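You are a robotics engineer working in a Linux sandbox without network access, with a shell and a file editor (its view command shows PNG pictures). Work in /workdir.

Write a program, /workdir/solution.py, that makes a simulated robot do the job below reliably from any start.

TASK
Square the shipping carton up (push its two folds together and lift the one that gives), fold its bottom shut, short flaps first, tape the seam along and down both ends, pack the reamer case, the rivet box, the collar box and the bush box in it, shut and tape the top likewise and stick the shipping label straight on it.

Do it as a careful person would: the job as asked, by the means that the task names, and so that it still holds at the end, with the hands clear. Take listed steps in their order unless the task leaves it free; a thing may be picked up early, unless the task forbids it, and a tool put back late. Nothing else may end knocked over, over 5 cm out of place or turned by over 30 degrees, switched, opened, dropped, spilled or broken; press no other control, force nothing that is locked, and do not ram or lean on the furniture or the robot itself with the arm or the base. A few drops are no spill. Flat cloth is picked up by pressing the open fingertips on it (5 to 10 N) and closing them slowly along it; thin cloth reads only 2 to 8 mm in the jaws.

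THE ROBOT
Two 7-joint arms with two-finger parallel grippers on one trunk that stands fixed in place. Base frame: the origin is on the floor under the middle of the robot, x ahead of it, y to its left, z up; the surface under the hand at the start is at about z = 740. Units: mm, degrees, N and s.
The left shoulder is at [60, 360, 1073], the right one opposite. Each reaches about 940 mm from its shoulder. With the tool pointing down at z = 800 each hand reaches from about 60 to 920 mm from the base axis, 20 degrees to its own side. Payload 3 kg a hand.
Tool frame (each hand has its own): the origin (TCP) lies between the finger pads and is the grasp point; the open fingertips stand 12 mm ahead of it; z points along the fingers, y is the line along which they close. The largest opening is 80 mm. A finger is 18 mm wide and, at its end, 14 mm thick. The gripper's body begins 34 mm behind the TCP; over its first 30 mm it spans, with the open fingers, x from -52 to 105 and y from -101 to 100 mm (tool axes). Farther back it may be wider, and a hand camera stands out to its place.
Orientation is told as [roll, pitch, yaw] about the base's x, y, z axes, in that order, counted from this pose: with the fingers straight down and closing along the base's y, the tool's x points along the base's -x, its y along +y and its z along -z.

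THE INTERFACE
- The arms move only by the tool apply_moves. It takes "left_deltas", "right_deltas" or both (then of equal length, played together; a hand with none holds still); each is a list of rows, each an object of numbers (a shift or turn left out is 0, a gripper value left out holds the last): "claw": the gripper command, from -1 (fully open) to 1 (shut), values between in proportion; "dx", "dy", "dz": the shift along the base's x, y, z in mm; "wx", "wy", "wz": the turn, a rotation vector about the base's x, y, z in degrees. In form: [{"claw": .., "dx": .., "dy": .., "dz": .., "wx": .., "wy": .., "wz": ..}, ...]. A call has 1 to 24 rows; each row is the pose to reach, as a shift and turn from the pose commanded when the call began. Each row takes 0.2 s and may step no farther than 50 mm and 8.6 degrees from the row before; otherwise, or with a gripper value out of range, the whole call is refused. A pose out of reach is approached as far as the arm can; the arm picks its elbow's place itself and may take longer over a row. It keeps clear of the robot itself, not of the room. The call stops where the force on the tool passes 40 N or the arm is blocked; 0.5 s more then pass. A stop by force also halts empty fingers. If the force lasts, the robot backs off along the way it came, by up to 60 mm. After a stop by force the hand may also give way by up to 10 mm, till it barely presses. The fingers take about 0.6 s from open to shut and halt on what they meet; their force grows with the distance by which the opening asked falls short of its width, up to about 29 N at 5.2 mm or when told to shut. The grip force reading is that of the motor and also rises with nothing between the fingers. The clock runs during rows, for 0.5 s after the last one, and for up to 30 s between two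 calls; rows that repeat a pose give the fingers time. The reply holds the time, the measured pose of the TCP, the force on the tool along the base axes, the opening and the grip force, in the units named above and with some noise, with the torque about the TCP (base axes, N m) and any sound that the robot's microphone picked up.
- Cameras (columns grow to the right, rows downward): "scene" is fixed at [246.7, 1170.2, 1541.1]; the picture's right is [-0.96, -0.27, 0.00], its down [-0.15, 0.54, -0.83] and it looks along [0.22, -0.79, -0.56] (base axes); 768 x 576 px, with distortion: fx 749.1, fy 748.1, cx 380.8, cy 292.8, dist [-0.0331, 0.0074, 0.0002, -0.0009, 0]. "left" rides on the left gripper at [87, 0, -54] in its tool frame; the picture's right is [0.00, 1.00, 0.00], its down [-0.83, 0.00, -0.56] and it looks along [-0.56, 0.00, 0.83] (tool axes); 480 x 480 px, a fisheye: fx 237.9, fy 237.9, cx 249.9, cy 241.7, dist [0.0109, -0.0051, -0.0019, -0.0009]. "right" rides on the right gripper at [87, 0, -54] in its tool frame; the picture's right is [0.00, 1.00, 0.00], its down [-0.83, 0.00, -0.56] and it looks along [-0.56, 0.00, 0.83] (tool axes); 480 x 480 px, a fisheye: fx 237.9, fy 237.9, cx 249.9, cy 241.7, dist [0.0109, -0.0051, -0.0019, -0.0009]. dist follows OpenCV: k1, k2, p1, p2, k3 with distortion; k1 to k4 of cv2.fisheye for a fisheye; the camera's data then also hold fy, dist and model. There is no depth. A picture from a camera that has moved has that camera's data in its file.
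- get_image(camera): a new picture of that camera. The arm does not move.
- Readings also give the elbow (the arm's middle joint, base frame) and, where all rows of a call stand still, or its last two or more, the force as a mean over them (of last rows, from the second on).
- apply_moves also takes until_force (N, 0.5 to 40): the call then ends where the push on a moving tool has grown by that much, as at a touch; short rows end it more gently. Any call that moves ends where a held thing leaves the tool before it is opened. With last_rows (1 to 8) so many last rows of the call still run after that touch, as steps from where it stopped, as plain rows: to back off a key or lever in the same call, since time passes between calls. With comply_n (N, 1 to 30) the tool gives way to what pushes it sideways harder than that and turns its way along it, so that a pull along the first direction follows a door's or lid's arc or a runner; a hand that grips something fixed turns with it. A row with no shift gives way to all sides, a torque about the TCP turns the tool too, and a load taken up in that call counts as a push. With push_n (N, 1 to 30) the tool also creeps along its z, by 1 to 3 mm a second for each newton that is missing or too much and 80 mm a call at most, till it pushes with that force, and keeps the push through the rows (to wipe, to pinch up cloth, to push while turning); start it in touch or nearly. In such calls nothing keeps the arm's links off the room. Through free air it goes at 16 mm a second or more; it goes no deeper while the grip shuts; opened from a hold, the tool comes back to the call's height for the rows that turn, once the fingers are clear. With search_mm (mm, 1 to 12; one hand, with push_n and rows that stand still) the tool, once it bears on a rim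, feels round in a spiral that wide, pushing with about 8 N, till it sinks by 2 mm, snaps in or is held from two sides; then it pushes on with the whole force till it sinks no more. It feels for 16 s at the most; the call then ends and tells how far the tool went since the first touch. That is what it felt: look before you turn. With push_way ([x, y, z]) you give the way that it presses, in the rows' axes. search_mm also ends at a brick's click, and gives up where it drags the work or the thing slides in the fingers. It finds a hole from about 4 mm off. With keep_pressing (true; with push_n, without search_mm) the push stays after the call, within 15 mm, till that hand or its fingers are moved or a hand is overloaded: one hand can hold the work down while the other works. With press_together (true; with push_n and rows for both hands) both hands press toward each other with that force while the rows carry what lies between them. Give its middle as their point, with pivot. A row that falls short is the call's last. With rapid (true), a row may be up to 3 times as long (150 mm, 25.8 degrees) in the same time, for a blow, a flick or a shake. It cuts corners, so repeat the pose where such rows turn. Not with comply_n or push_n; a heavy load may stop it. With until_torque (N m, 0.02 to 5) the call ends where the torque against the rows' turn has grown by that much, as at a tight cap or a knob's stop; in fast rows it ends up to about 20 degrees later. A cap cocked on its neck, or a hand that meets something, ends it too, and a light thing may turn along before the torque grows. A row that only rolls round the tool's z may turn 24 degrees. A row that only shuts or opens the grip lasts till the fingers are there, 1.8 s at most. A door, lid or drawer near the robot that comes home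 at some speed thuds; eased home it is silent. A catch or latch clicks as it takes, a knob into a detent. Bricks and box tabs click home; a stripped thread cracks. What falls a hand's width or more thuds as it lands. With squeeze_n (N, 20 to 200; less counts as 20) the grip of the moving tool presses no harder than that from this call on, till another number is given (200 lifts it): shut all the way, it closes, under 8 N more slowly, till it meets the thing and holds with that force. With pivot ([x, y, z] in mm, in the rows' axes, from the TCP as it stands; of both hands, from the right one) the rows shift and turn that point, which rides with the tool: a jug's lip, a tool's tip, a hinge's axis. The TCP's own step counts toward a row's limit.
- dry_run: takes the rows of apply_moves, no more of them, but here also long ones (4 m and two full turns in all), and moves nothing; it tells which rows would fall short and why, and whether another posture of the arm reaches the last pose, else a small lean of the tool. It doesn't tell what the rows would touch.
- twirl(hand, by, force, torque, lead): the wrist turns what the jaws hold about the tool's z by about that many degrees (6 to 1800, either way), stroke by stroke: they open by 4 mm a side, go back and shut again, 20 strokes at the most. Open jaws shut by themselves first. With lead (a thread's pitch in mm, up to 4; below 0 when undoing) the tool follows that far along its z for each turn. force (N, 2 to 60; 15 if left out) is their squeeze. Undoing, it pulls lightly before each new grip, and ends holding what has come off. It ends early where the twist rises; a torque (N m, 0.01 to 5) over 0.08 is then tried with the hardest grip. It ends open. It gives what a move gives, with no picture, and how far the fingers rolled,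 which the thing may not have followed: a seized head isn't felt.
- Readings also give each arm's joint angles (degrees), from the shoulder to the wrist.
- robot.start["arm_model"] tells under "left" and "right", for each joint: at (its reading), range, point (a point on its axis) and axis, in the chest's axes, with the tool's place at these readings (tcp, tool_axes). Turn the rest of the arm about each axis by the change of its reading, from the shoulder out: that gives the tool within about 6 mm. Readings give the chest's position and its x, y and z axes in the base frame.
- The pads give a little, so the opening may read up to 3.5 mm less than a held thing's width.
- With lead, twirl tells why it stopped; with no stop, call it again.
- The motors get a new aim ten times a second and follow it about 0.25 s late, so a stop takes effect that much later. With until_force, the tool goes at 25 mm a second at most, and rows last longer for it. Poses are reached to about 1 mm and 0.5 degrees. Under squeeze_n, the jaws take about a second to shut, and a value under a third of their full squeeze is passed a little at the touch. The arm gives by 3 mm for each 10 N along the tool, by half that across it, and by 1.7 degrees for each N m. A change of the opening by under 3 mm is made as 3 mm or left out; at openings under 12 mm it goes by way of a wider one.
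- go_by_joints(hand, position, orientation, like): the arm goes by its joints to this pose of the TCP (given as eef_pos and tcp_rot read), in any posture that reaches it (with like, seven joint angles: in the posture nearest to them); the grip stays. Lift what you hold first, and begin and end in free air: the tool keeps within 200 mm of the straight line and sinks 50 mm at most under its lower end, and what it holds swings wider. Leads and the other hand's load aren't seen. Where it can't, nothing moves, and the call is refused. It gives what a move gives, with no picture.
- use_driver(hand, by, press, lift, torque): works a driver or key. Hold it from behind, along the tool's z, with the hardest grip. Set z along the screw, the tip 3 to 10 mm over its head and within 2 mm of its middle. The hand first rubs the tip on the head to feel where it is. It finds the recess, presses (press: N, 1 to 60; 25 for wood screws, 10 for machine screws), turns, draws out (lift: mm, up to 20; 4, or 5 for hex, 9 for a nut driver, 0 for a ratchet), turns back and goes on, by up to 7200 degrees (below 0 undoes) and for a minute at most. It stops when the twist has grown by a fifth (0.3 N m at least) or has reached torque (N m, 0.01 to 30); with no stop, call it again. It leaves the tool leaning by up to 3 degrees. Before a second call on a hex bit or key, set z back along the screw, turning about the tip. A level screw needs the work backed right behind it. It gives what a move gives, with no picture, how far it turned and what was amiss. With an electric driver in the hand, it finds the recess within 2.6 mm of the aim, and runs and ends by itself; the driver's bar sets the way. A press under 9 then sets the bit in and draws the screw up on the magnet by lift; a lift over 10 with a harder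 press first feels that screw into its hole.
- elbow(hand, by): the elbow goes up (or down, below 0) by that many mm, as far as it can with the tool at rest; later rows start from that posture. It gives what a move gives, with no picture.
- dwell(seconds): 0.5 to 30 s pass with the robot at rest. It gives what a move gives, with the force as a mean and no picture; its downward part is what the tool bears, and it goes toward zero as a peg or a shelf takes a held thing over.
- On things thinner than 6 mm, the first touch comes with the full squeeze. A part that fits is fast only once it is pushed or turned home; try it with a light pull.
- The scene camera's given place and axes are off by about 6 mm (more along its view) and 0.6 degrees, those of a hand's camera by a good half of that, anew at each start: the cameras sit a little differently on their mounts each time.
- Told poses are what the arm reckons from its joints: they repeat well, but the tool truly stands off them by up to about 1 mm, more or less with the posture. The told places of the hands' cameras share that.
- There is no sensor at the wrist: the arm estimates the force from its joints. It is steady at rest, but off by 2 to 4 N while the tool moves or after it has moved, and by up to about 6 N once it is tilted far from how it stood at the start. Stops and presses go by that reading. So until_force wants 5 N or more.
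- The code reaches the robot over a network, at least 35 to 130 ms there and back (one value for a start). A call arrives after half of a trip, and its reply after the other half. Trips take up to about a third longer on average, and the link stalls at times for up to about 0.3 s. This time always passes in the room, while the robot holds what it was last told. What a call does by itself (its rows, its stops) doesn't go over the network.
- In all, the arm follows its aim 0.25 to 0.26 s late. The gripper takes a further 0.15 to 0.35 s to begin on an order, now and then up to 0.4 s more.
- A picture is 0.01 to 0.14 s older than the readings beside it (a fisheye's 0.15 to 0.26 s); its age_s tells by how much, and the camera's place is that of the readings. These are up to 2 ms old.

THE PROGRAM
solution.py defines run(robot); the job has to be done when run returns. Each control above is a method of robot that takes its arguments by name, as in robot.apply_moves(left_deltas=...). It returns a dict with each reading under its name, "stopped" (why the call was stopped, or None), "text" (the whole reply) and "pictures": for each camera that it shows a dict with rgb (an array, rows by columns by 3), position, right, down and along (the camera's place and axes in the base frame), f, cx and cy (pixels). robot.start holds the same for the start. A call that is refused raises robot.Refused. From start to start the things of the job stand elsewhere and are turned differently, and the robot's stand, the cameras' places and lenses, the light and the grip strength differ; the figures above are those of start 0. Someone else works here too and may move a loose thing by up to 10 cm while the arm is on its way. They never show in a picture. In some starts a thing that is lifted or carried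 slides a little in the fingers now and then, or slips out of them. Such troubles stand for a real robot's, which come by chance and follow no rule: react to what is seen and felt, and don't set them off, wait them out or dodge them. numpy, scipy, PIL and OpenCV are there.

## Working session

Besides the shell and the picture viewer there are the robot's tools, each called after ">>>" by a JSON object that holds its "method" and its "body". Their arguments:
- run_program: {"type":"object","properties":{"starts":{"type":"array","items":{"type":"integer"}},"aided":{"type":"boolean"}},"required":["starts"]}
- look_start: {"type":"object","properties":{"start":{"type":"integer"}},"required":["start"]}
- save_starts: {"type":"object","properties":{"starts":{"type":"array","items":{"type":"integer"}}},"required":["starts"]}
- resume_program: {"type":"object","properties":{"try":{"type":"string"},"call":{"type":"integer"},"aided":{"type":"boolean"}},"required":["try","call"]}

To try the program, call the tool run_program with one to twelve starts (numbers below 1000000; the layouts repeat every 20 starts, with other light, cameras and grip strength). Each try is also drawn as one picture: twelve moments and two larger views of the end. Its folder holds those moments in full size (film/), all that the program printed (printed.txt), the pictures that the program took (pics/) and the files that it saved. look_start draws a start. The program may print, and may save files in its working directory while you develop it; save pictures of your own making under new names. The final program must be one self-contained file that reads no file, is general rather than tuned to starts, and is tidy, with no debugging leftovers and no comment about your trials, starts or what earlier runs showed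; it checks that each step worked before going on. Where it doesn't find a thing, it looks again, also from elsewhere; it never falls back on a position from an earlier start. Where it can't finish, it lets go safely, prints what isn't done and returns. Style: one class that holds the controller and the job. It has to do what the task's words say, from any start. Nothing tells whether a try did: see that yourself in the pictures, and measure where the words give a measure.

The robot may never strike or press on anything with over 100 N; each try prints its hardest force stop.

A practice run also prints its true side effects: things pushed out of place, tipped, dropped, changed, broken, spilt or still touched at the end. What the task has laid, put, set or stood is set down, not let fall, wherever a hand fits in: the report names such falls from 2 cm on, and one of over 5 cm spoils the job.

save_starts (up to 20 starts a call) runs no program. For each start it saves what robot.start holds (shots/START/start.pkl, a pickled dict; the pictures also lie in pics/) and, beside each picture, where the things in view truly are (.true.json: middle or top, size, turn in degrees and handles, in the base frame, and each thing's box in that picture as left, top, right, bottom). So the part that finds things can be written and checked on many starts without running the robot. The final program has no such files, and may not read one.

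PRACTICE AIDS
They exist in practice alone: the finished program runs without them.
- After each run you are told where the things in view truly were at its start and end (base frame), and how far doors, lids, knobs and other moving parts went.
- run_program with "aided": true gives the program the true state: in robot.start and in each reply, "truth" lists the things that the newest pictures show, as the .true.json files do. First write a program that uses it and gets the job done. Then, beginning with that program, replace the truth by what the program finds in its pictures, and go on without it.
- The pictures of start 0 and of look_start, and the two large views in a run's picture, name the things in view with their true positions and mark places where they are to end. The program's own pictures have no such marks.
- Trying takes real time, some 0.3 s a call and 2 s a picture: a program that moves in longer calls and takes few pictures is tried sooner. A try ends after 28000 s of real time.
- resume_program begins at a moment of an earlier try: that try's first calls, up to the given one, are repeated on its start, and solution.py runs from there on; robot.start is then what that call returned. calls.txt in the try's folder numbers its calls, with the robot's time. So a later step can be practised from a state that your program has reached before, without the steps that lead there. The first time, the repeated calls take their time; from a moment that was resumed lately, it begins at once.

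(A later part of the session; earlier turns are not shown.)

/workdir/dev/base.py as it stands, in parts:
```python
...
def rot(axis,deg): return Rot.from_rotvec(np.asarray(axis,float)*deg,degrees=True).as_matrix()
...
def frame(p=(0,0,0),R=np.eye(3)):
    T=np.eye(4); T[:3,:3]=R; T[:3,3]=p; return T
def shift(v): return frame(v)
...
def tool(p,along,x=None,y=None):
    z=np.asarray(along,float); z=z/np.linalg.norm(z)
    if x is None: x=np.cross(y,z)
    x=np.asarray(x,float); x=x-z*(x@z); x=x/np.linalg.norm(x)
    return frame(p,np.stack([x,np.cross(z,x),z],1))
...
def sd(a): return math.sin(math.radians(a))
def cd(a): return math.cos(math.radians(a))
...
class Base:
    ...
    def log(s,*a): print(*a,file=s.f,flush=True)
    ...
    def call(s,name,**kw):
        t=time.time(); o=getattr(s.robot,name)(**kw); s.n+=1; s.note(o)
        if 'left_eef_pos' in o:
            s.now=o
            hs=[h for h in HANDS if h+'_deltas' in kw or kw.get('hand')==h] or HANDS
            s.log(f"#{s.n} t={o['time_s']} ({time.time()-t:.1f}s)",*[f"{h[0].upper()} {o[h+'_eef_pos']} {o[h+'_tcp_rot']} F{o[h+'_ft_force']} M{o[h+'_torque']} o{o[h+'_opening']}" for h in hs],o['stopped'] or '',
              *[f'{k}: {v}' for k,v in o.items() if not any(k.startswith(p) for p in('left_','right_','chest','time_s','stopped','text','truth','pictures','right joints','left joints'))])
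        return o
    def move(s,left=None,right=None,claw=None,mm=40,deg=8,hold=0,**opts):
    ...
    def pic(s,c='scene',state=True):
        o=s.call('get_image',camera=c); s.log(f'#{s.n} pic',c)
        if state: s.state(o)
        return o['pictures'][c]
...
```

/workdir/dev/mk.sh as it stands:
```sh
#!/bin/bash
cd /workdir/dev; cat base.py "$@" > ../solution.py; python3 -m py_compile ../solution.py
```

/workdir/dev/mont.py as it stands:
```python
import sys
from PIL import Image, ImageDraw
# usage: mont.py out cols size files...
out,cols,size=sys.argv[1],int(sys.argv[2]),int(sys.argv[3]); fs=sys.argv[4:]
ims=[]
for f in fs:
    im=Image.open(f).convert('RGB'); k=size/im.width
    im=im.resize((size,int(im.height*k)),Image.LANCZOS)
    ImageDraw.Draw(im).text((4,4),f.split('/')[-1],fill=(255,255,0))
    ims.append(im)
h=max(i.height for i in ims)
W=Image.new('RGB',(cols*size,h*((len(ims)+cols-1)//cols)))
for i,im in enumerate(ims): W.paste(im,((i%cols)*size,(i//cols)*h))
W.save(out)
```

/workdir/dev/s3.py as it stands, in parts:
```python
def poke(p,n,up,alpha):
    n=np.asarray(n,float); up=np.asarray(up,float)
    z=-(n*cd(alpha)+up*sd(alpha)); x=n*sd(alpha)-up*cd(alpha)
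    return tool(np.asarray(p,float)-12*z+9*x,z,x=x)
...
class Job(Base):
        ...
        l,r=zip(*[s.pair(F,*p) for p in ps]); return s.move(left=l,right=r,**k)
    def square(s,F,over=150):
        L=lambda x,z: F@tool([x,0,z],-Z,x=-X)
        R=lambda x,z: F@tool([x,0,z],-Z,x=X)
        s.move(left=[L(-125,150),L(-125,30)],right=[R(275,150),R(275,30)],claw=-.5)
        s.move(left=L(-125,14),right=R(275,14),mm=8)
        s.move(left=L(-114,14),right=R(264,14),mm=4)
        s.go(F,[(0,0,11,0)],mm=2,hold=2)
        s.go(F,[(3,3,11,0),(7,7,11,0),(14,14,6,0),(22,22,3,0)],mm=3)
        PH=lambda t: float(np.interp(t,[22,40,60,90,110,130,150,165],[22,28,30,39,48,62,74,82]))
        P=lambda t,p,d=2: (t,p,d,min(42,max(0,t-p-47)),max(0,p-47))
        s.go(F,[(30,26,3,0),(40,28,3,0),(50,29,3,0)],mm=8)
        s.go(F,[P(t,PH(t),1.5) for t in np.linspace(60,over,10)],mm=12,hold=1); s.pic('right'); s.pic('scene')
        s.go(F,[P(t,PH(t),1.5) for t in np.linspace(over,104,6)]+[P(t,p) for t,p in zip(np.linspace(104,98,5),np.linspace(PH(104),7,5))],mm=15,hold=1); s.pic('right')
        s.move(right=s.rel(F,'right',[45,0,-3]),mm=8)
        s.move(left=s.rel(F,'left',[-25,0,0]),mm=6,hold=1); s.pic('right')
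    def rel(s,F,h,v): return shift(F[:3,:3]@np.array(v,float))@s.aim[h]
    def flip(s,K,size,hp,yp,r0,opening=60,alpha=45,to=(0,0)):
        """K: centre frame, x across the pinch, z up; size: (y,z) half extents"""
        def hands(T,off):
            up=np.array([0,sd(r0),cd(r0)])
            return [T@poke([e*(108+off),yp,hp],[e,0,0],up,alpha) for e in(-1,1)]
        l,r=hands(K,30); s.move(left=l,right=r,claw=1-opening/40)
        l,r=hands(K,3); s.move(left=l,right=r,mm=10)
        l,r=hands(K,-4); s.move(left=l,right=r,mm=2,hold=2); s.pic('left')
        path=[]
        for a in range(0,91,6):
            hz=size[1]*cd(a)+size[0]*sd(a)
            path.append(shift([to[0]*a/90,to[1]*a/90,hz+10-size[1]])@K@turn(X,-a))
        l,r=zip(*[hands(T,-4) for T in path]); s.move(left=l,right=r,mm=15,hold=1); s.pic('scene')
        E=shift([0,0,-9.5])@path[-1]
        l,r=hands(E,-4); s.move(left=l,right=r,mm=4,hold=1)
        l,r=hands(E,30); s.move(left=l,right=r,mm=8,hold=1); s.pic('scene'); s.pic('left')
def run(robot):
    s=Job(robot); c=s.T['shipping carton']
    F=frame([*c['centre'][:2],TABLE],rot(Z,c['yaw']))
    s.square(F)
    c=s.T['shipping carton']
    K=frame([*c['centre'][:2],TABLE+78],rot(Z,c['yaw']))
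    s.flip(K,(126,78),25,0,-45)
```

```bash
cd /workdir; ./lg | tail -n +8 | sed 's/M\[[^]]*\]//g'
```

```text
#8 t=22.2 (8.5s) L [507.9, -40.4, 949.2] [-0.3, -27.0, -90.4] F[1.0, 1.4, 0.4]  o60.2 R [504.7, -203.9, 881.2] [-0.1, -23.4, 89.1] F[0.9, -2.5, -4.2]  o60.0 stopped in row 23 (left hand): the force on th
     Bb=0.0 Bt=0.0 Bw=45.0 carton [506.0, -89.0, 844.0] yaw -92.0 tilt 70 lbf=0.0 ltf=0.0 lw=135.0 rbf=-0.0 rtf=0.1 rw=135.0
     Bb=0.0 Bt=0.0 Bw=45.0 carton [506.0, -89.0, 844.0] yaw -92.0 tilt 70 lbf=0.0 ltf=0.0 lw=135.0 rbf=-0.0 rtf=0.1 rw=135.0
#11 t=23.6 (2.3s) L [508.2, -41.7, 952.9] [-0.4, -28.0, -90.4] F[0.8, 3.7, 2.0]  o60.2 R [504.5, -203.8, 881.3] [0.1, -25.2, 88.9] F[-0.2, -3.0, -3.4]  o60.2 stopped in row 3 (left hand): the force o
     Bb=0.0 Bt=0.0 Bw=45.0 carton [506.0, -88.0, 846.0] yaw -92.0 tilt 71 lbf=0.0 ltf=0.0 lw=135.0 rbf=-0.0 rtf=0.1 rw=135.0
#13 t=25.5 (3.2s) R [504.5, -248.2, 878.1] [0.1, -25.3, 89.0] F[0.2, -0.4, -1.4]  o60.0  stops so far: 2, the hardest at 56 N
#14 t=27.3 (2.5s) L [507.9, -17.6, 953.6] [-0.3, -28.0, -90.2] F[1.9, 0.4, 1.1]  o60.0  stops so far: 2, the hardest at 56 N
     Bb=0.0 Bt=0.0 Bw=70.5 carton [506.0, -83.0, 854.0] yaw -92.0 tilt 60 lbf=0.0 ltf=0.0 lw=109.5 rbf=-0.0 rtf=0.1 rw=109.5
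#16 t=33.3 (7.6s) L [509.5, 70.0, 845.4] [55.2, -30.1, -127.4] F[-0.7, 1.4, 1.0]  o60.0 R [499.0, -234.5, 844.8] [-54.9, -29.8, 123.7] F[0.5, -0.5, -0.3]  o59.8  stops so far: 2, the hardest at 56 N
#17 t=34.5 (1.8s) L [508.5, 42.6, 845.3] [55.0, -30.3, -127.2] F[-0.4, 2.1, 1.5]  o60.0 R [499.9, -207.7, 844.6] [-54.7, -30.0, 123.6] F[0.7, -0.4, -1.0]  o60.0  stops so far: 2, the hardest at 56 N
#18 t=36.4 (2.1s) L [507.8, 35.8, 844.8] [55.1, -30.4, -127.4] F[0.4, 3.1, 0.4]  o60.0 R [500.0, -201.8, 845.2] [-54.5, -30.0, 123.7] F[-0.9, -3.5, 2.4]  o59.7  stops so far: 2, the hardest at 56 N
     Bb=0.0 Bt=0.0 Bw=123.7 carton [506.0, -20.0, 830.0] yaw -92.0 tilt 56 fbf=0.0 ftf=0.1 lbf=0.0 ltf=0.0 lw=56.3 rbf=0.4 rtf=0.8 rw=56.3
#20 t=40.5 (3.8s) L [536.1, 34.8, 878.0] [-54.5, -29.9, -56.7] F[-0.5, 0.8, 2.1]  o60.0 R [527.7, -201.8, 877.7] [55.0, -30.0, 52.5] F[1.2, 0.8, -1.4]  o60.0  stops so far: 2, the hardest at 56 N
     Bb=0.0 Bt=0.0 Bw=117.2 carton [507.0, -27.0, 836.0] yaw -93.0 tilt 63 fbf=0.0 ftf=0.1 lbf=0.0 ltf=0.0 lw=62.8 rbf=0.4 rtf=0.8 rw=62.8
#22 t=42.0 (1.3s) L [535.9, 34.4, 868.7] [-54.5, -30.0, -56.7] F[-0.5, 0.0, 3.2]  o60.0 R [527.8, -202.0, 867.7] [54.9, -30.1, 52.6] F[-0.2, -0.1, -0.1]  o60.0  stops so far: 2, the hardest at 56 N
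#23 t=43.8 (1.5s) L [537.6, 68.3, 868.9] [-54.5, -30.0, -56.7] F[-0.5, 0.0, 1.5]  o60.0 R [526.9, -235.6, 868.2] [54.9, -30.1, 52.6] F[1.1, 1.3, -1.0]  o60.0  stops so far: 2, the hardest at 56 N
     Bb=0.0 Bt=0.0 Bw=117.2 carton [507.0, -27.0, 836.0] yaw -93.0 tilt 63 fbf=0.0 ftf=0.1 gun [511.0, -475.0, 769.0] 0.0 0 lbf=0.0 ltf=0.0 lw=62.8 rbf=0.4 rtf=0.8 rw=62.8
     Bb=0.0 Bt=0.0 Bw=117.2 carton [507.0, -27.0, 836.0] yaw -93.0 tilt 63 fbf=0.0 ftf=0.1 gun [511.0, -475.0, 769.0] 0.0 0 lbf=0.0 ltf=0.0 lw=62.8 rbf=0.4 rtf=0.8 rw=62.8
```

```bash
cd /workdir/dev; python3 - <<'EOF'
src=open('s3.py').read()
src=src.replace("over=150","over=131")
src=src.replace("mm=12,hold=1); s.pic('right'); s.pic('scene')","mm=12,hold=1); s.pic('right'); s.call('dwell',seconds=3); s.call('dwell',seconds=17)")
src=src.replace("np.linspace(104,98,5)","np.linspace(104,88,5)").replace("np.linspace(PH(104),7,5)","np.linspace(PH(104),4,5)")
src=src.replace("[45,0,-3]","[55,0,-5]")
a=src.index("        l,r=hands(K,30)"); b=src.index("        path=[]")
src=src[:a]+'''        def skew(th,off):
            u=np.array([cd(th),0,sd(th)]); n=np.array([sd(th),0,-cd(th)])
            up=np.array([0,sd(r0),cd(r0)])
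            return [K@shift([(hp+75)*cd(th),0,(hp+75)*(sd(th)-1)])@poke([e*(108+off),yp,hp],[e,0,0],up,alpha) for e in(-1,1)]
        l,r=skew(th,35); s.move(left=l,right=r,claw=1-opening/40)
        l,r=skew(th,14); s.move(left=l,right=r,mm=10)
        l,r=zip(*[skew(t,o) for t,o in zip(np.linspace(th,90,5),np.linspace(8,0,5))],hands(K,-4)); s.move(left=l,right=r,mm=4,hold=2); s.pic('left')
'''+src[b:]
src=src.replace("def flip(s,K,size,hp,yp,r0,","def flip(s,K,size,hp,yp,r0,th=90,")
src=src.replace("s.flip(K,(126,78),25,0,-45)","s.flip(K,(126,78),25,0,-45,s.T['left wall']['now'])")
open('s4.py','w').write(src)
EOF
./mk.sh s4.py
```

```text
(no output)
```

>>> {"method": "run_program", "body": {"starts": [16], "aided": true}}

```text
start 16: the program ran to its end; ended at 68 s after 26 calls; force stops 0; side effects: none; picture: runs/014_start16/film.png
truly, at the start (base frame, mm): shipping carton middle [502.0, -30.0, 742.0], turned -90.0 degrees; reamer case middle [722.0, -3.0, 752.0], turned -104.0 degrees; shipping carton inside top [457.0, -30.0, 818.0], turned -90.0 degrees; rivet box middle [564.0, 312.0, 758.0], turned -18.0 degrees; collar box middle [654.0, 226.0, 758.0], turned -5.0 degrees; bush box middle [416.0, 327.0, 757.0], turned -97.0 degrees; shipping label middle [727.0, -385.0, 815.0], turned -90.0 degrees; shipping carton back top flap middle [591.0, -180.0, 751.0], turned to 0.0 degrees (shut 90.0, open 0.0); label feeder middle [753.0, -385.0, 777.0], turned -90.0 degrees; shipping carton back wall middle [502.0, -180.0, 751.0], turned to 178.0 degrees (shut 90.0, open 0.0); red tray middle [647.0, 600.0, 757.0], turned -90.0 degrees; red tape gun middle [511.0, -475.0, 769.0], turned 0.0 degrees; green tray middle [442.0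, 603.0, 757.0], turned -90.0 degrees; shipping carton back bottom flap middle [413.0, -180.0, 751.0], turned to 0.0 degrees (shut 90.0, open 0.0); shipping carton front top flap middle [591.0, -30.0, 742.0], turned to 0.0 degrees (shut 90.0, open 0.0); leaflet middle [881.0, -35.0, 873.0], turned -90.0 degrees
truly, at the end (base frame, mm): shipping carton middle [427.0, -42.0, 866.0], turned -90.0 degrees; reamer case middle [722.0, -3.0, 752.0], turned -104.0 degrees; shipping carton inside top [504.0, -41.0, 911.0], turned -90.0 degrees; rivet box middle [564.0, 312.0, 758.0], turned -18.0 degrees; bush box middle [416.0, 327.0, 757.0], turned -97.0 degrees; shipping carton right wall middle [505.0, -149.0, 866.0], turned to 89.3 degrees (shut 90.0, open 0.0); shipping carton left wall middle [503.0, 65.0, 866.0], turned to 89.3 degrees (shut 90.0, open 0.0); shipping carton left bottom flap middle [503.0, 65.0, 951.0], turned to 0.0 degrees (shut 90.0, open 0.0); shipping carton right bottom flap middle [505.0, -149.0, 951.0], turned to -0.0 degrees (shut 90.0, open 0.0); shipping carton right top flap middle [505.0, -149.0, 782.0], turned to 0.1 degrees (shut 90.0, open 0.0); shipping carton left top flap middle [503.0, 65.0, 782.0], turned to 0.0 degrees (shut 90.0, open 0.0); shipping carton back wall middle [581.0, -42.0, 866.0], turned to 90.7 degrees (shut 90.0, open 0.0); shipping carton back bottom flap middle [581.0, -42.0, 955.0], turned to 0.1 degrees (shut 90.0, open 0.0); shipping carton back top flap middle [581.0, -42.0, 778.0], turned to 0.2 degrees (shut 90.0, open 0.0); shipping carton front bottom flap middle [427.0, -42.0, 955.0], turned to 0.0 degrees (shut 90.0, open 0.0); shipping carton front top flap middle [427.0, -42.0, 778.0], turned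 to 0.5 degrees (shut 90.0, open 0.0)
truly, parts that move: shipping carton back top flap turns from 90 (shut) to 0 (open) degrees: 0 at the start, 0 to 0.3 on the way, 0.2 at the end; shipping carton back wall turns from 90 (shut) to 0 (open) degrees: 178 at the start, 48.1 to 178 on the way, 90.7 at the end; shipping carton back bottom flap turns from 90 (shut) to 0 (open) degrees: 0 at the start, 0 to 0.1 on the way, 0.1 at the end; shipping carton front top flap turns from 90 (shut) to 0 (open) degrees: 0 at the start, 0 to 0.5 on the way, 0.5 at the end; shipping carton left wall turns from 90 (shut) to 0 (open) degrees: 2 at the start, 2 to 131.9 on the way, 89.3 at the end; shipping carton left bottom flap turns from 90 (shut) to 0 (open) degrees: 0 at the start, 0 to 0 on the way, 0 at the end; shipping carton left top flap turns from 90 (shut) to 0 (open) degrees: 0 at the start, 0 to 0 on the way, 0 at the end; shipping carton front bottom flap turns from 90 (shut) to 0 (open) degrees: 0 at the start, 0 to 0 on the way, 0 at the end
```

```bash
cd /workdir; ./lg | tail -n +8 | sed 's/M\[[^]]*\]//g'
```

```text
#8 t=21.6 (5.4s) L [502.3, -24.2, 934.7] [-0.1, -21.4, -90.0] F[0.2, 2.5, 3.1]  o60.0 R [502.2, -201.7, 883.6] [-0.2, -15.6, 90.0] F[0.6, -2.3, -0.7]  o60.2 
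     Bb=0.0 Bt=0.0 Bw=48.1 carton [502.0, -86.0, 833.0] yaw -90.0 tilt 62 lbf=0.0 ltf=0.0 lw=131.9 rbf=-0.0 rtf=0.1 rw=131.9
#10 t=25.3 (4.4s) L [502.3, -24.0, 934.3] [0.0, -21.3, -90.0] F[1.0, 2.4, 3.0]  o60.0 R [502.2, -201.8, 883.7] [-0.2, -15.6, 90.0] F[0.5, -2.3, -0.2]  o60.2 
#11 t=42.9 (18.3s) L [502.3, -24.0, 933.6] [0.0, -21.3, -90.0] F[1.2, 1.9, 1.8]  o60.0 R [502.1, -201.8, 883.7] [-0.2, -15.6, 90.0] F[0.2, -2.5, -0.1]  o60.0 
#12 t=47.5 (6.3s) L [502.8, 88.2, 761.3] [-0.1, -37.0, -90.1] F[0.4, 0.9, 2.3]  o60.0 R [502.3, -160.7, 897.3] [-0.2, 0.0, 89.9] F[-0.4, 0.4, -0.2]  o60.0 
     Bb=0.1 Bt=0.0 Bw=90.6 carton [504.0, -42.0, 742.0] yaw -90.0 tilt 0 lbf=0.0 ltf=0.0 lw=89.4 rbf=-0.0 rtf=0.1 rw=89.4
#14 t=49.6 (2.2s) R [501.9, -215.7, 891.7] [-0.2, -0.1, 89.9] F[-0.2, 0.2, -1.1]  o60.0 
#15 t=51.4 (1.8s) L [502.0, 113.1, 761.1] [-0.2, -37.0, -90.1] F[1.3, -0.5, 1.0]  o60.0 
     Bw=92.4 carton [504.0, -42.0, 742.0] yaw -90.0 tilt 0 fbf=0.0 ftf=0.0 lbf=0.0 ltf=0.0 lw=87.6 rbf=-0.0 rtf=0.1 rw=87.6
#17 t=56.9 (4.3s) L [502.8, 112.5, 844.5] [54.7, -30.0, -125.1] F[0.5, 0.2, 1.9]  o60.0 R [502.3, -204.1, 844.5] [-54.9, -30.1, 125.3] F[0.4, 0.3, -1.3]  o60.0 
#18 t=58.0 (1.6s) L [502.5, 90.9, 844.0] [54.7, -30.0, -125.0] F[0.0, 1.0, 0.7]  o60.0 R [502.2, -183.2, 844.6] [-54.8, -30.1, 125.3] F[0.2, -1.0, 0.0]  o60.0 
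#19 t=60.5 (2.2s) L [503.6, 80.8, 844.8] [54.4, -29.8, -124.8] F[-0.6, 12.3, 1.6]  o60.0 R [502.4, -165.9, 844.4] [-54.6, -29.9, 124.8] F[1.2, -10.3, -0.1]  o59.8 
     Bb=0.1 Bt=0.1 Bw=90.3 carton [505.0, -42.0, 742.0] yaw -90.0 tilt 0 lbf=0.0 ltf=0.0 lw=89.7 rbf=-0.0 rtf=0.1 rw=89.7
#21 t=64.6 (5.8s) L [531.7, 80.8, 877.8] [-54.7, -30.2, -54.8] F[0.1, 10.6, 3.0]  o60.0 R [530.9, -166.1, 876.9] [54.6, -29.8, 54.6] F[1.7, -10.2, -2.4]  o59.8 
     Bb=0.1 Bt=0.1 Bw=91.0 carton [428.0, -41.0, 874.0] yaw -90.0 tilt 90 fbf=0.0 lbf=0.0 ltf=0.0 lw=89.0 rbf=-0.0 rtf=0.1 rw=89.0
#23 t=66.1 (2.3s) L [532.3, 81.2, 868.4] [-54.6, -30.1, -54.8] F[-1.6, 12.2, 2.9]  o60.2 R [531.6, -165.7, 869.1] [54.6, -29.8, 54.6] F[0.7, -11.5, 2.3]  o60.0 
#24 t=67.9 (1.8s) L [530.4, 110.5, 868.3] [-54.6, -30.1, -54.7] F[-0.8, -0.1, 1.2]  o60.0 R [530.8, -194.8, 867.4] [54.6, -29.9, 54.6] F[1.4, 1.3, -1.9]  o60.0 
     Bb=0.1 Bt=0.2 Bw=90.7 carton [427.0, -42.0, 866.0] yaw -90.0 tilt 90 fbf=0.0 lbf=0.0 ltf=0.0 lw=89.3 rbf=-0.0 rtf=0.1 rw=89.3
     Bb=0.1 Bt=0.2 Bw=90.7 carton [427.0, -42.0, 866.0] yaw -90.0 tilt 90 fbf=0.0 lbf=0.0 ltf=0.0 lw=89.3 rbf=-0.0 rtf=0.1 rw=89.3
```

```bash
cd /workdir; ls runs/014_start16/pics | head -40; tail -3 runs/014_start16/calls.txt; python3 dev/mont.py /tmp/m.png 2 640 runs/014_start16/pics/022_scene.png runs/014_start16/pics/025_scene.png
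```

```text
000_left.json
000_left.png
000_right.json
000_right.png
000_scene.json
000_scene.png
012_right.json
012_right.png
017_right.json
017_right.png
021_right.json
021_right.png
026_left.json
026_left.png
029_scene.json
029_scene.png
032_scene.json
032_scene.png
033_left.json
033_left.png
24 67.9 s apply_moves
25 68.1 s get_image
26 68.2 s get_imageTraceback (most recent call last):
  File "/workdir/dev/mont.py", line 7, in <module>
    im=Image.open(f).convert('RGB'); k=size/im.width
       ~~~~~~~~~~^^^
    fp = builtins.open(filename, "rb")
FileNotFoundError: [Errno 2] No such file or directory: 'runs/014_start16/pics/022_scene.png'
```

View /tmp/m.png

```text
The path /tmp/m.png does not exist. Please provide a valid path.
```

```bash
cd /workdir; python3 dev/mont.py /tmp/m.png 2 640 runs/014_start16/pics/029_scene.png runs/014_start16/pics/032_scene.png
```

```text
(no output)
```

View /tmp/m.png

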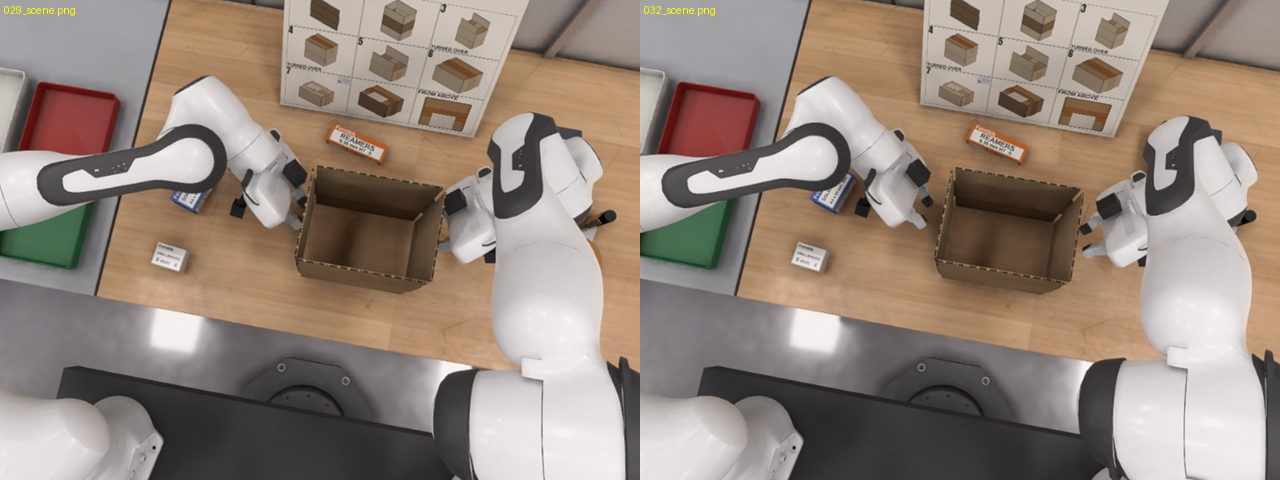

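```bash
cd /workdir/dev; cat > f1.py <<'EOF'
def tipon(p,n,R):
    """pose with rotation R whose fingertip end touches the plane (p,n) about p"""
    c=np.asarray(p,float)+n*9*abs(n@R[:,0])
    return frame(c-12*R[:,2],R)
class Job(Base):
    def rel(s,F,h,v): return shift(F[:3,:3]@np.array(v,float))@s.aim[h]
    def short(s,K,b,rho=28,tau=65,off=0):
        out=[]
        for e in(-1,1):
            o=np.array([e,0,0.]); u=Z*cd(b)-o*sd(b); n=o*cd(b)+Z*sd(b)
            R=tool([0,0,0],-(o*sd(tau)+Z*cd(tau)),x=o*cd(tau)-Z*sd(tau))[:3,:3]
            out.append(K@tipon(105*o+47*Z+rho*u+(3+off)*n,n,R))
        return out
    def both(s,ps,**k):
        l,r=zip(*ps); return s.move(left=l,right=r,**k)
def run(robot):
    s=Job(robot); K=frame([504,-42,866],rot(Z,-90))
    s.both([s.short(K,0,off=25)],claw=-.5)
    s.both([s.short(K,0,off=3)],mm=12)
    for b,t in((45,0),(75,0),(90,0),(90,5),(105,0),(105,15)):
        s.both([s.short(K,a) for a in np.linspace(0,b,8)],hold=1); s.pic('left')
        if t: s.call('dwell',seconds=t)
        s.both([s.short(K,a) for a in np.linspace(b,0,8)],hold=1); s.pic('scene')
    s.call('dwell',seconds=10); s.pic('scene')
EOF
./mk.sh f1.py
```

```text
(no output)
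```

>>> {"method": "resume_program", "body": {"try": "014_start16", "call": 26, "aided": true}}

```text
start 16: the program ran to its end; ended at 134 s after 30 calls; force stops 0; side effects: none; picture: runs/015_start16/film.png
truly, at the start (base frame, mm): shipping carton middle [502.0, -30.0, 742.0], turned -90.0 degrees; reamer case middle [722.0, -3.0, 752.0], turned -104.0 degrees; shipping carton inside top [457.0, -30.0, 818.0], turned -90.0 degrees; rivet box middle [564.0, 312.0, 758.0], turned -18.0 degrees; collar box middle [654.0, 226.0, 758.0], turned -5.0 degrees; bush box middle [416.0, 327.0, 757.0], turned -97.0 degrees; shipping label middle [727.0, -385.0, 815.0], turned -90.0 degrees; shipping carton back top flap middle [591.0, -180.0, 751.0], turned to 0.0 degrees (shut 90.0, open 0.0); label feeder middle [753.0, -385.0, 777.0], turned -90.0 degrees; shipping carton back wall middle [502.0, -180.0, 751.0], turned to 178.0 degrees (shut 90.0, open 0.0); red tray middle [647.0, 600.0, 757.0], turned -90.0 degrees; red tape gun middle [511.0, -475.0, 769.0], turned 0.0 degrees; green tray middle [442.0, 603.0, 757.0], turned -90.0 degrees; shipping carton back bottom flap middle [413.0, -180.0, 751.0], turned to 0.0 degrees (shut 90.0, open 0.0); shipping carton front top flap middle [591.0, -30.0, 742.0], turned to 0.0 degrees (shut 90.0, open 0.0); leaflet middle [881.0, -35.0, 873.0], turned -90.0 degrees
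truly, at the end (base frame, mm): shipping carton middle [428.0, -43.0, 866.0], turned -89.0 degrees; reamer case middle [722.0, -3.0, 752.0], turned -104.0 degrees; shipping carton inside top [505.0, -41.0, 911.0], turned -89.0 degrees; collar box middle [654.0, 226.0, 758.0], turned -5.0 degrees; shipping label middle [727.0, -385.0, 815.0], turned -90.0 degrees; shipping carton right bottom flap middle [507.0, -118.0, 934.0], turned to 57.8 degrees (shut 90.0, open 0.0); shipping carton left bottom flap middle [502.0, 30.0, 933.0], turned to 58.7 degrees (shut 90.0, open 0.0); shipping carton right wall middle [507.0, -151.0, 866.0], turned to 88.0 degrees (shut 90.0, open 0.0); shipping carton left wall middle [503.0, 63.0, 866.0], turned to 88.0 degrees (shut 90.0, open 0.0); shipping carton back bottom flap middle [582.0, -45.0, 955.0], turned to 0.1 degrees (shut 90.0, open 0.0); shipping carton front bottom flap middle [428.0, -43.0, 955.0], turned to 0.0 degrees (shut 90.0, open 0.0); shipping carton back wall middle [582.0, -45.0, 866.0], turned to 92.0 degrees (shut 90.0, open 0.0); shipping carton left top flap middle [503.0, 63.0, 782.0], turned to 0.0 degrees (shut 90.0, open 0.0); shipping carton right top flap middle [507.0, -151.0, 782.0], turned to 0.1 degrees (shut 90.0, open 0.0); shipping carton front top flap middle [429.0, -43.0, 778.0], turned to 1.2 degrees (shut 90.0, open 0.0); shipping carton back top flap middle [582.0, -45.0, 778.0], turned to 0.1 degrees (shut 90.0, open 0.0)
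truly, parts that move: shipping carton back top flap turns from 90 (shut) to 0 (open) degrees: 0 at the start, -0.3 to 0.4 on the way, 0.1 at the end; shipping carton back wall turns from 90 (shut) to 0 (open) degrees: 178 at the start, 48.1 to 178 on the way, 92 at the end; shipping carton back bottom flap turns from 90 (shut) to 0 (open) degrees: 0 at the start, 0 to 0.1 on the way, 0.1 at the end; shipping carton front top flap turns from 90 (shut) to 0 (open) degrees: 0 at the start, 0 to 1.5 on the way, 1.2 at the end; shipping carton left wall turns from 90 (shut) to 0 (open) degrees: 2 at the start, 2 to 131.9 on the way, 88 at the end; shipping carton left bottom flap turns from 90 (shut) to 0 (open) degrees: 0 at the start, 0 to 98.8 on the way, 58.7 at the end; shipping carton left top flap turns from 90 (shut) to 0 (open) degrees: 0 at the start, 0 to 0 on the way, 0 at the end; shipping carton front bottom flap turns from 90 (shut) to 0 (open) degrees: 0 at the start, 0 to 0 on the way, 0 at the end
```

```bash
cd /workdir; ./lg | sed 's/M\[[^]]*\]//g'
```

```text
#1 t=70.5 (2.1s) L [504.1, 106.2, 946.4] [-0.4, -64.9, -89.7] F[1.1, 0.5, 1.6]  o60.0 R [503.9, -189.7, 946.5] [-0.2, -65.1, 90.4] F[0.7, 0.6, -1.1]  o60.0 
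#2 t=71.5 (1.4s) L [504.1, 84.5, 945.5] [-0.5, -64.9, -89.5] F[-1.4, 1.1, 2.2]  o60.0 R [503.6, -167.8, 945.9] [-0.1, -65.0, 90.3] F[-0.4, -0.2, -0.7]  o60.0 
#3 t=73.9 (2.8s) L [505.7, 64.3, 943.2] [-0.8, -64.6, -89.1] F[-0.2, 16.8, 2.4]  o60.0 R [504.9, -149.1, 943.7] [0.3, -64.6, 89.5] F[0.4, -13.6, 2.6]  o60.0 
     Bb=0.1 Bt=0.2 Bw=90.5 carton [428.0, -42.0, 866.0] yaw -90.0 tilt 90 fbf=0.0 ftf=0.9 gun [511.0, -475.0, 769.0] 0.0 0 lbf=29.9 ltf=0.0 lw=89.5
#5 t=76.4 (2.4s) L [504.3, 81.3, 946.2] [-0.4, -64.9, -89.6] F[-0.6, 0.4, 0.9]  o60.0 R [503.8, -164.9, 946.3] [-0.1, -65.1, 90.3] F[0.6, 0.6, -0.6]  o60.0 
     Bb=0.1 Bw=90.7 carton [427.0, -41.0, 866.0] yaw -89.0 tilt 90 fbf=0.0 ftf=0.7 lbf=12.0 ltf=0.0 lw=89.3 rbf=11.2 rtf=0.1 rw=89.3
#7 t=79.0 (2.8s) L [505.8, 54.1, 937.5] [-0.2, -64.8, -89.7] F[-0.8, 10.9, 7.9]  o60.0 R [504.9, -138.4, 937.9] [-0.2, -64.9, 90.1] F[1.6, -10.5, 4.4]  o60.0 
     Bb=0.1 Bw=90.8 carton [428.0, -42.0, 866.0] yaw -89.0 tilt 90 fbf=0.0 ftf=0.5 lbf=63.4 ltf=0.0 lw=89.2 rbf=63.1 rtf=0.1 rw=89.2
#9 t=81.5 (3.0s) L [504.5, 81.1, 946.1] [-0.5, -64.9, -89.6] F[-0.1, 0.2, 2.0]  o60.0 R [503.8, -164.5, 946.3] [-0.1, -65.1, 90.3] F[0.6, 0.6, -1.0]  o60.0 
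     Bb=0.1 Bt=-0.2 Bw=90.9 carton [427.0, -42.0, 866.0] yaw -89.0 tilt 90 fbf=0.0 ftf=1.2 gun [511.0, -475.0, 769.0] 0.0 0 lbf=30.7 ltf=0.0 lw=89.1 rbf=30.6
#11 t=84.0 (2.6s) L [505.1, 47.6, 931.9] [0.0, -64.9, -89.9] F[-0.6, 5.1, 9.2]  o60.0 R [505.0, -132.5, 932.3] [-0.2, -65.1, 90.4] F[1.2, -3.8, 5.8]  o60.0 
     Bb=0.1 Bt=0.2 Bw=91.0 carton [428.0, -42.0, 866.0] yaw -89.0 tilt 90 fbf=0.0 ftf=0.9 gun [511.0, -475.0, 769.0] 0.0 0 lbf=81.8 ltf=0.0 lw=89.0 rbf=80.6
#13 t=86.5 (2.3s) L [504.2, 81.6, 945.7] [-0.5, -64.9, -89.6] F[-1.3, 1.0, 2.4]  o60.0 R [504.1, -164.2, 946.6] [-0.1, -65.1, 90.3] F[1.0, 1.2, -1.3]  o60.0 
     Bb=0.1 Bt=-0.3 Bw=91.0 carton [428.0, -42.0, 866.0] yaw -89.0 tilt 90 fbf=0.0 ftf=1.5 gun [511.0, -475.0, 769.0] 0.0 0 lbf=40.9 ltf=0.0 lw=89.0 rbf=40.5
#15 t=89.1 (2.5s) L [504.7, 48.1, 931.8] [-0.1, -65.0, -89.8] F[1.5, 4.1, 7.4]  o60.0 R [503.9, -131.1, 931.5] [-0.2, -65.1, 90.4] F[-0.7, -1.9, 4.0]  o60.0 
     Bb=0.1 Bt=0.3 Bw=91.1 carton [428.0, -42.0, 866.0] yaw -89.0 tilt 90 fbf=0.0 ftf=0.9 gun [511.0, -475.0, 769.0] 0.0 0 lbf=81.8 ltf=0.0 lw=88.9 rbf=82.5
#17 t=94.8 (5.0s) L [504.2, 47.4, 931.6] [-0.1, -65.0, -89.8] F[1.1, 3.2, 6.9]  o60.0 R [504.0, -130.8, 931.2] [-0.2, -65.2, 90.4] F[-0.8, -1.2, 4.2]  o60.0 
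#18 t=97.2 (2.8s) L [503.9, 81.1, 945.9] [-0.5, -64.9, -89.6] F[-0.2, 0.0, 1.6]  o60.0 R [503.5, -164.8, 946.5] [-0.1, -65.1, 90.3] F[0.6, 0.9, -0.7]  o60.0 
     Bb=0.1 Bt=0.0 Bw=91.1 carton [428.0, -42.0, 866.0] yaw -89.0 tilt 90 fbf=0.0 ftf=1.2 gun [511.0, -475.0, 769.0] 0.0 0 lbf=47.4 ltf=0.0 lw=88.9 rbf=47.7
#20 t=99.7 (3.2s) L [504.6, 44.7, 925.0] [0.1, -65.0, -90.0] F[-0.6, 1.6, 9.0]  o60.0 R [504.6, -127.9, 924.5] [0.1, -65.2, 90.3] F[0.3, 0.2, 4.2]  o60.0 
     Bb=0.1 Bt=0.4 Bw=91.4 carton [428.0, -43.0, 866.0] yaw -89.0 tilt 90 fbf=0.0 ftf=0.9 gun [511.0, -475.0, 769.0] 0.0 0 lbf=97.1 ltf=0.0 lw=88.6 rbf=97.3
#22 t=102.4 (2.7s) L [504.2, 81.2, 946.3] [-0.5, -64.9, -89.6] F[-0.9, 0.4, 1.2]  o60.0 R [503.9, -165.0, 946.8] [-0.1, -65.1, 90.3] F[0.2, 0.3, -1.0]  o60.0 
     Bb=0.1 Bt=0.1 Bw=91.7 carton [428.0, -43.0, 866.0] yaw -89.0 tilt 90 fbf=0.0 ftf=1.2 lbf=51.8 ltf=0.0 lw=88.3 rbf=52.0 rw=88.3
#24 t=104.9 (1.8s) L [504.3, 44.9, 924.2] [0.2, -65.1, -90.1] F[0.9, 1.8, 8.3]  o60.2 R [504.2, -128.2, 924.5] [0.2, -65.2, 90.2] F[0.7, -0.8, 5.5]  o60.0 
     Bb=0.1 Bt=0.2 Bw=91.9 carton [428.0, -43.0, 866.0] yaw -89.0 tilt 90 fbf=0.0 ftf=1.2 lbf=98.8 ltf=0.0 lw=88.1 rbf=97.1 rw=88.1
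#26 t=120.6 (19.4s) L [504.2, 44.5, 924.1] [0.1, -65.1, -90.1] F[-0.1, 1.0, 7.5]  o60.0 R [503.8, -127.6, 924.3] [0.1, -65.2, 90.2] F[0.8, 0.0, 5.2]  o59.8 
#27 t=123.0 (3.6s) L [503.9, 81.0, 946.1] [-0.4, -64.9, -89.6] F[-0.7, 0.5, 1.1]  o60.0 R [503.5, -164.5, 946.5] [-0.1, -65.1, 90.3] F[0.9, 0.1, -2.8]  o60.0 
     Bb=0.1 Bt=0.1 Bw=92.0 carton [428.0, -43.0, 866.0] yaw -89.0 tilt 90 fbf=0.0 ftf=1.2 lbf=58.7 ltf=0.0 lw=88.0 rbf=57.8 rw=88.0
#29 t=133.7 (6.3s) L [504.0, 81.0, 946.1] [-0.4, -64.9, -89.6] F[-0.6, 0.5, 1.0]  o60.0 R [503.5, -164.4, 946.5] [-0.1, -65.1, 90.3] F[0.9, 0.2, -2.8]  o60.0 
     Bb=0.1 Bt=0.1 Bw=92.0 carton [428.0, -43.0, 866.0] yaw -89.0 tilt 90 fbf=0.0 ftf=1.2 lbf=58.7 ltf=0.0 lw=88.0 rbf=57.8 rw=88.0
```

```bash
cd /workdir/dev; cat > f2.py <<'EOF'
class Job(Base):
    def rel(s,F,h,v): return shift(F[:3,:3]@np.array(v,float))@s.aim[h]
    def flap(s,K,o,b,rho,tau,off=0,along=0):
        """pose on the flap whose wall faces o, folded by b"""
        o=np.array(o,float); hinge=o*(105 if o[0] else 75)+Z*(47 if o[0] else 51)
        u=Z*cd(b)-o*sd(b); n=o*cd(b)+Z*sd(b); x=o*cd(tau)-Z*sd(tau); z=-(o*sd(tau)+Z*cd(tau))
        e=1 if n@x<0 else -1
        p=hinge+(rho-9*e)*u+(3+off)*n+along*np.cross(Z,o)
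        return K@tool(p-9*e*x-12*z,z,x=x)
    def both(s,ps,**k):
        l,r=zip(*ps); return s.move(left=l,right=r,**k)
def run(robot):
    s=Job(robot); K=frame([505,-44,866],rot(Z,-89))
    up=lambda h,dz: shift([0,0,dz])@s.aim[h]
    P=lambda b,off=0: (s.flap(K,-Y,b,52,35,off),s.flap(K,Y,b,52,35,off))
    l,r=P(0,30)
    s.move(left=s.rel(K,'left',[-40,0,20]),right=s.rel(K,'right',[40,0,20]))
    s.move(left=[K@tool([-190,-100,190],-Z,x=-X-Y),shift([0,0,70])@l,l],right=[K@tool([190,100,190],-Z,x=X+Y),shift([0,0,70])@r,r]); s.pic('scene')
    s.both([P(0,2)],mm=12)
    for a,b in((0,15),(15,30),(30,50),(50,70),(70,90)):
        st=s.both([P(t) for t in np.linspace(a,b,4)],hold=1,until_force=20); s.pic('left'); s.pic('right')
        if st: break
    s.pic('scene')
EOF
./mk.sh f2.py
```

```text
(no output)
```

>>> {"method": "resume_program", "body": {"try": "015_start16", "call": 54, "aided": true}}

```text
start 16: the program ran to its end; ended at 133 s after 8 calls; force stops 0; side effects: stores carton back bottom is still touched; stores carton front bottom is still touched; picture: runs/016_start16/film.png
truly, at the start (base frame, mm): shipping carton middle [502.0, -30.0, 742.0], turned -90.0 degrees; reamer case middle [722.0, -3.0, 752.0], turned -104.0 degrees; shipping carton inside top [457.0, -30.0, 818.0], turned -90.0 degrees; rivet box middle [564.0, 312.0, 758.0], turned -18.0 degrees; collar box middle [654.0, 226.0, 758.0], turned -5.0 degrees; bush box middle [416.0, 327.0, 757.0], turned -97.0 degrees; shipping label middle [727.0, -385.0, 815.0], turned -90.0 degrees; shipping carton back top flap middle [591.0, -180.0, 751.0], turned to 0.0 degrees (shut 90.0, open 0.0); label feeder middle [753.0, -385.0, 777.0], turned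 -90.0 degrees; shipping carton back wall middle [502.0, -180.0, 751.0], turned to 178.0 degrees (shut 90.0, open 0.0); red tray middle [647.0, 600.0, 757.0], turned -90.0 degrees; red tape gun middle [511.0, -475.0, 769.0], turned 0.0 degrees; green tray middle [442.0, 603.0, 757.0], turned -90.0 degrees; shipping carton back bottom flap middle [413.0, -180.0, 751.0], turned to 0.0 degrees (shut 90.0, open 0.0); shipping carton front top flap middle [591.0, -30.0, 742.0], turned to 0.0 degrees (shut 90.0, open 0.0); leaflet middle [881.0, -35.0, 873.0], turned -90.0 degrees
truly, at the end (base frame, mm): shipping carton middle [428.0, -48.0, 866.0], turned -89.0 degrees; shipping carton inside top [505.0, -47.0, 911.0], turned -89.0 degrees; rivet box middle [564.0, 312.0, 758.0], turned -18.0 degrees; collar box middle [654.0, 226.0, 758.0], turned -5.0 degrees; bush box middle [416.0, 327.0, 757.0], turned -97.0 degrees; shipping label middle [727.0, -385.0, 815.0], turned -90.0 degrees; shipping carton front bottom flap middle [431.0, -48.0, 955.0], turned to 4.9 degrees (shut 90.0, open 0.0); shipping carton back bottom flap middle [579.0, -47.0, 955.0], turned to 4.9 degrees (shut 90.0, open 0.0); shipping carton back wall middle [582.0, -47.0, 866.0], turned to 90.1 degrees (shut 90.0, open 0.0); shipping carton left bottom flap middle [504.0, 27.0, 933.0], turned to 58.6 degrees (shut 90.0, open 0.0); shipping carton right bottom flap middle [506.0, -122.0, 934.0], turned to 57.8 degrees (shut 90.0, open 0.0); shipping carton left wall middle [504.0, 59.0, 866.0], turned to 89.9 degrees (shut 90.0, open 0.0); shipping carton front top flap middle [429.0, -48.0, 778.0], turned to 1.0 degrees (shut 90.0, open 0.0); shipping carton back top flap middle [582.0,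 -47.0, 778.0], turned to 0.3 degrees (shut 90.0, open 0.0); shipping carton left top flap middle [504.0, 59.0, 782.0], turned to 0.0 degrees (shut 90.0, open 0.0); shipping carton right top flap middle [506.0, -154.0, 782.0], turned to 0.1 degrees (shut 90.0, open 0.0)
truly, parts that move: shipping carton back top flap turns from 90 (shut) to 0 (open) degrees: 0 at the start, -0.3 to 0.5 on the way, 0.3 at the end; shipping carton back wall turns from 90 (shut) to 0 (open) degrees: 178 at the start, 90.1 to 178 on the way, 90.1 at the end; shipping carton back bottom flap turns from 90 (shut) to 0 (open) degrees: 0 at the start, 0 to 4.9 on the way, 4.9 at the end; shipping carton front top flap turns from 90 (shut) to 0 (open) degrees: 0 at the start, 0 to 1.5 on the way, 1 at the end; shipping carton right wall turns from 90 (shut) to 0 (open) degrees: 89.3 at the start, 88 to 89.9 on the way, 89.9 at the end; shipping carton left wall turns from 90 (shut) to 0 (open) degrees: 89.3 at the start, 88 to 89.9 on the way, 89.9 at the end; shipping carton left bottom flap turns from 90 (shut) to 0 (open) degrees: 0 at the start, 0 to 98.8 on the way, 58.6 at the end; shipping carton right bottom flap turns from 90 (shut) to 0 (open) degrees: -0 at the start, -0 to 97.4 on the way, 57.8 at the end
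```

```bash
cd /workdir; tail -3 runs/015_start16/calls.txt; ./lg | sed 's/M\[[^]]*\]//g'
```

```text
54 123.1 s get_image
55 133.7 s dwell
56 133.9 s get_image
#1 t=124.1 (1.1s) L [503.2, 121.3, 965.9] [-0.4, -64.9, -89.6] F[-0.1, 1.1, 1.3]  o60.0 R [504.3, -205.3, 966.4] [-0.1, -65.1, 90.4] F[-0.3, 0.4, -3.0]  o60.0 
#2 t=129.4 (4.6s) L [382.9, -46.4, 995.6] [0.1, -35.2, 0.8] F[0.8, 0.2, 0.1]  o60.0 R [627.1, -42.0, 982.5] [-0.1, -34.9, -178.8] F[0.0, 0.1, -0.8]  o60.0  left hand out of reach, approached as far as
   SHORT left [ 0.1 -0.3 12.9] [ 0.1 -0.2 -0.1]
     Bb=0.1 Bt=0.1 Bw=92.0 carton [428.0, -43.0, 866.0] yaw -89.0 tilt 90 fbf=0.0 ftf=1.2 lbf=58.7 lw=88.0 rbf=57.8 rw=88.0
#4 t=130.8 (1.3s) L [411.3, -45.1, 983.0] [0.0, -34.6, 0.9] F[-0.3, 0.9, 0.8]  o60.0 R [599.3, -42.4, 982.6] [-0.1, -34.7, -178.8] F[0.3, -0.6, -1.4]  o60.0 
#5 t=132.5 (2.3s) L [417.5, -47.5, 982.9] [0.0, -34.4, 0.5] F[-1.9, 0.4, 0.5]  o60.0 R [592.8, -44.7, 983.9] [-0.2, -34.0, -179.3] F[3.5, -0.8, -0.2]  o60.0 stopped in row 5 (left hand): the force on t
     Bb=4.9 Bt=0.3 Bw=90.1 carton [428.0, -48.0, 866.0] yaw -89.0 tilt 90 fbf=4.9 ftf=1.0 lbf=58.6 lw=89.9 rbf=57.8 rw=89.9
     Bb=4.9 Bt=0.3 Bw=90.1 carton [428.0, -48.0, 866.0] yaw -89.0 tilt 90 fbf=4.9 ftf=1.0 lbf=58.6 ltf=0.0 lw=89.9 rbf=57.8
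     Bb=4.9 Bt=0.3 Bw=90.1 carton [428.0, -48.0, 866.0] yaw -89.0 tilt 90 fbf=4.9 ftf=1.0 lbf=58.6 ltf=0.0 lw=89.9 rbf=57.8 rtf=0.1
```

```bash
cd /workdir/dev; cat > f3.py <<'EOF'
class Job(Base):
    def rel(s,F,h,v): return shift(F[:3,:3]@np.array(v,float))@s.aim[h]
    def flap(s,K,o,b,rho,tau,off=0,inner=False):
        """pose on the flap whose wall faces o, folded by b"""
        o=np.array(o,float); hinge=o*(105 if o[0] else 75)+Z*(47 if o[0] else 51)
        u=Z*cd(b)-o*sd(b); n=o*cd(b)+Z*sd(b); x=o*cd(tau)-Z*sd(tau); z=-(o*sd(tau)+Z*cd(tau))
        if inner:
            if b+tau>0: p=hinge+75*u-off*x+(75-rho)*z-9*x
            elif b+tau>-90: p=hinge+rho*u-off*n-9*x
            else: p=hinge+(rho-18)*u-off*n+9*x
        elif b+tau<0: p=hinge+75*u+3*n+off*x+(75-rho)*z+9*x
        elif b+tau<90: p=hinge+rho*u+(3+off)*n+9*x
        else: p=hinge+(rho-18)*u+(3+off)*n-9*x
        return K@tool(p-12*z,z,x=x)
    def both(s,ps,**k):
        l,r=zip(*ps); return s.move(left=l,right=r,**k)
def run(robot):
    s=Job(robot); K=frame([504,-42,866],rot(Z,-90))
    lift=lambda ps,dz: [shift([0,0,dz])@p for p in ps]
    LONG=lambda *a,**k: [s.flap(K,o,*a,**k) for o in(-Y,Y)]
    SHORT=lambda *a,**k: [s.flap(K,o,*a,**k) for o in(-X,X)]
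    via=[K@tool([-150,-110,200],-Z,x=-X-Y),K@tool([150,110,200],-Z,x=X+Y)]
    s.move(left=s.rel(K,'left',[-30,0,120]),right=s.rel(K,'right',[30,0,120]))
    s.both([via,lift(LONG(0,55,15,8,True),45),LONG(0,55,15,8,True)],claw=-.5); s.pic('scene'); s.log(s.now['text'])
    s.both([LONG(b,55,15,0,True) for b in np.linspace(0,-90,10)],hold=15); s.pic('left')
    s.both([LONG(b,55,15,0,True) for b in np.linspace(-90,-30,4)]+[lift(LONG(-30,55,15,0,True),50),via]); s.pic('scene')
    s.both([lift(SHORT(0,58,25,15),50),SHORT(0,58,25,15)])
    s.both([SHORT(b,58,25) for b in np.linspace(0,110,12)],hold=1); s.pic('left')
    for b in (120,130,140,150):
        st=s.both([SHORT(b,58,25-(b-110)/4)],mm=4,hold=1,until_force=15); s.pic('left')
        if st: break
    s.pic('scene'); s.call('dwell',seconds=8)
    s.both([SHORT(b,58,25) for b in np.linspace(b-10,40,8)]); s.pic('scene'); s.pic('left')
EOF
./mk.sh f3.py
```

```text
(no output)
```

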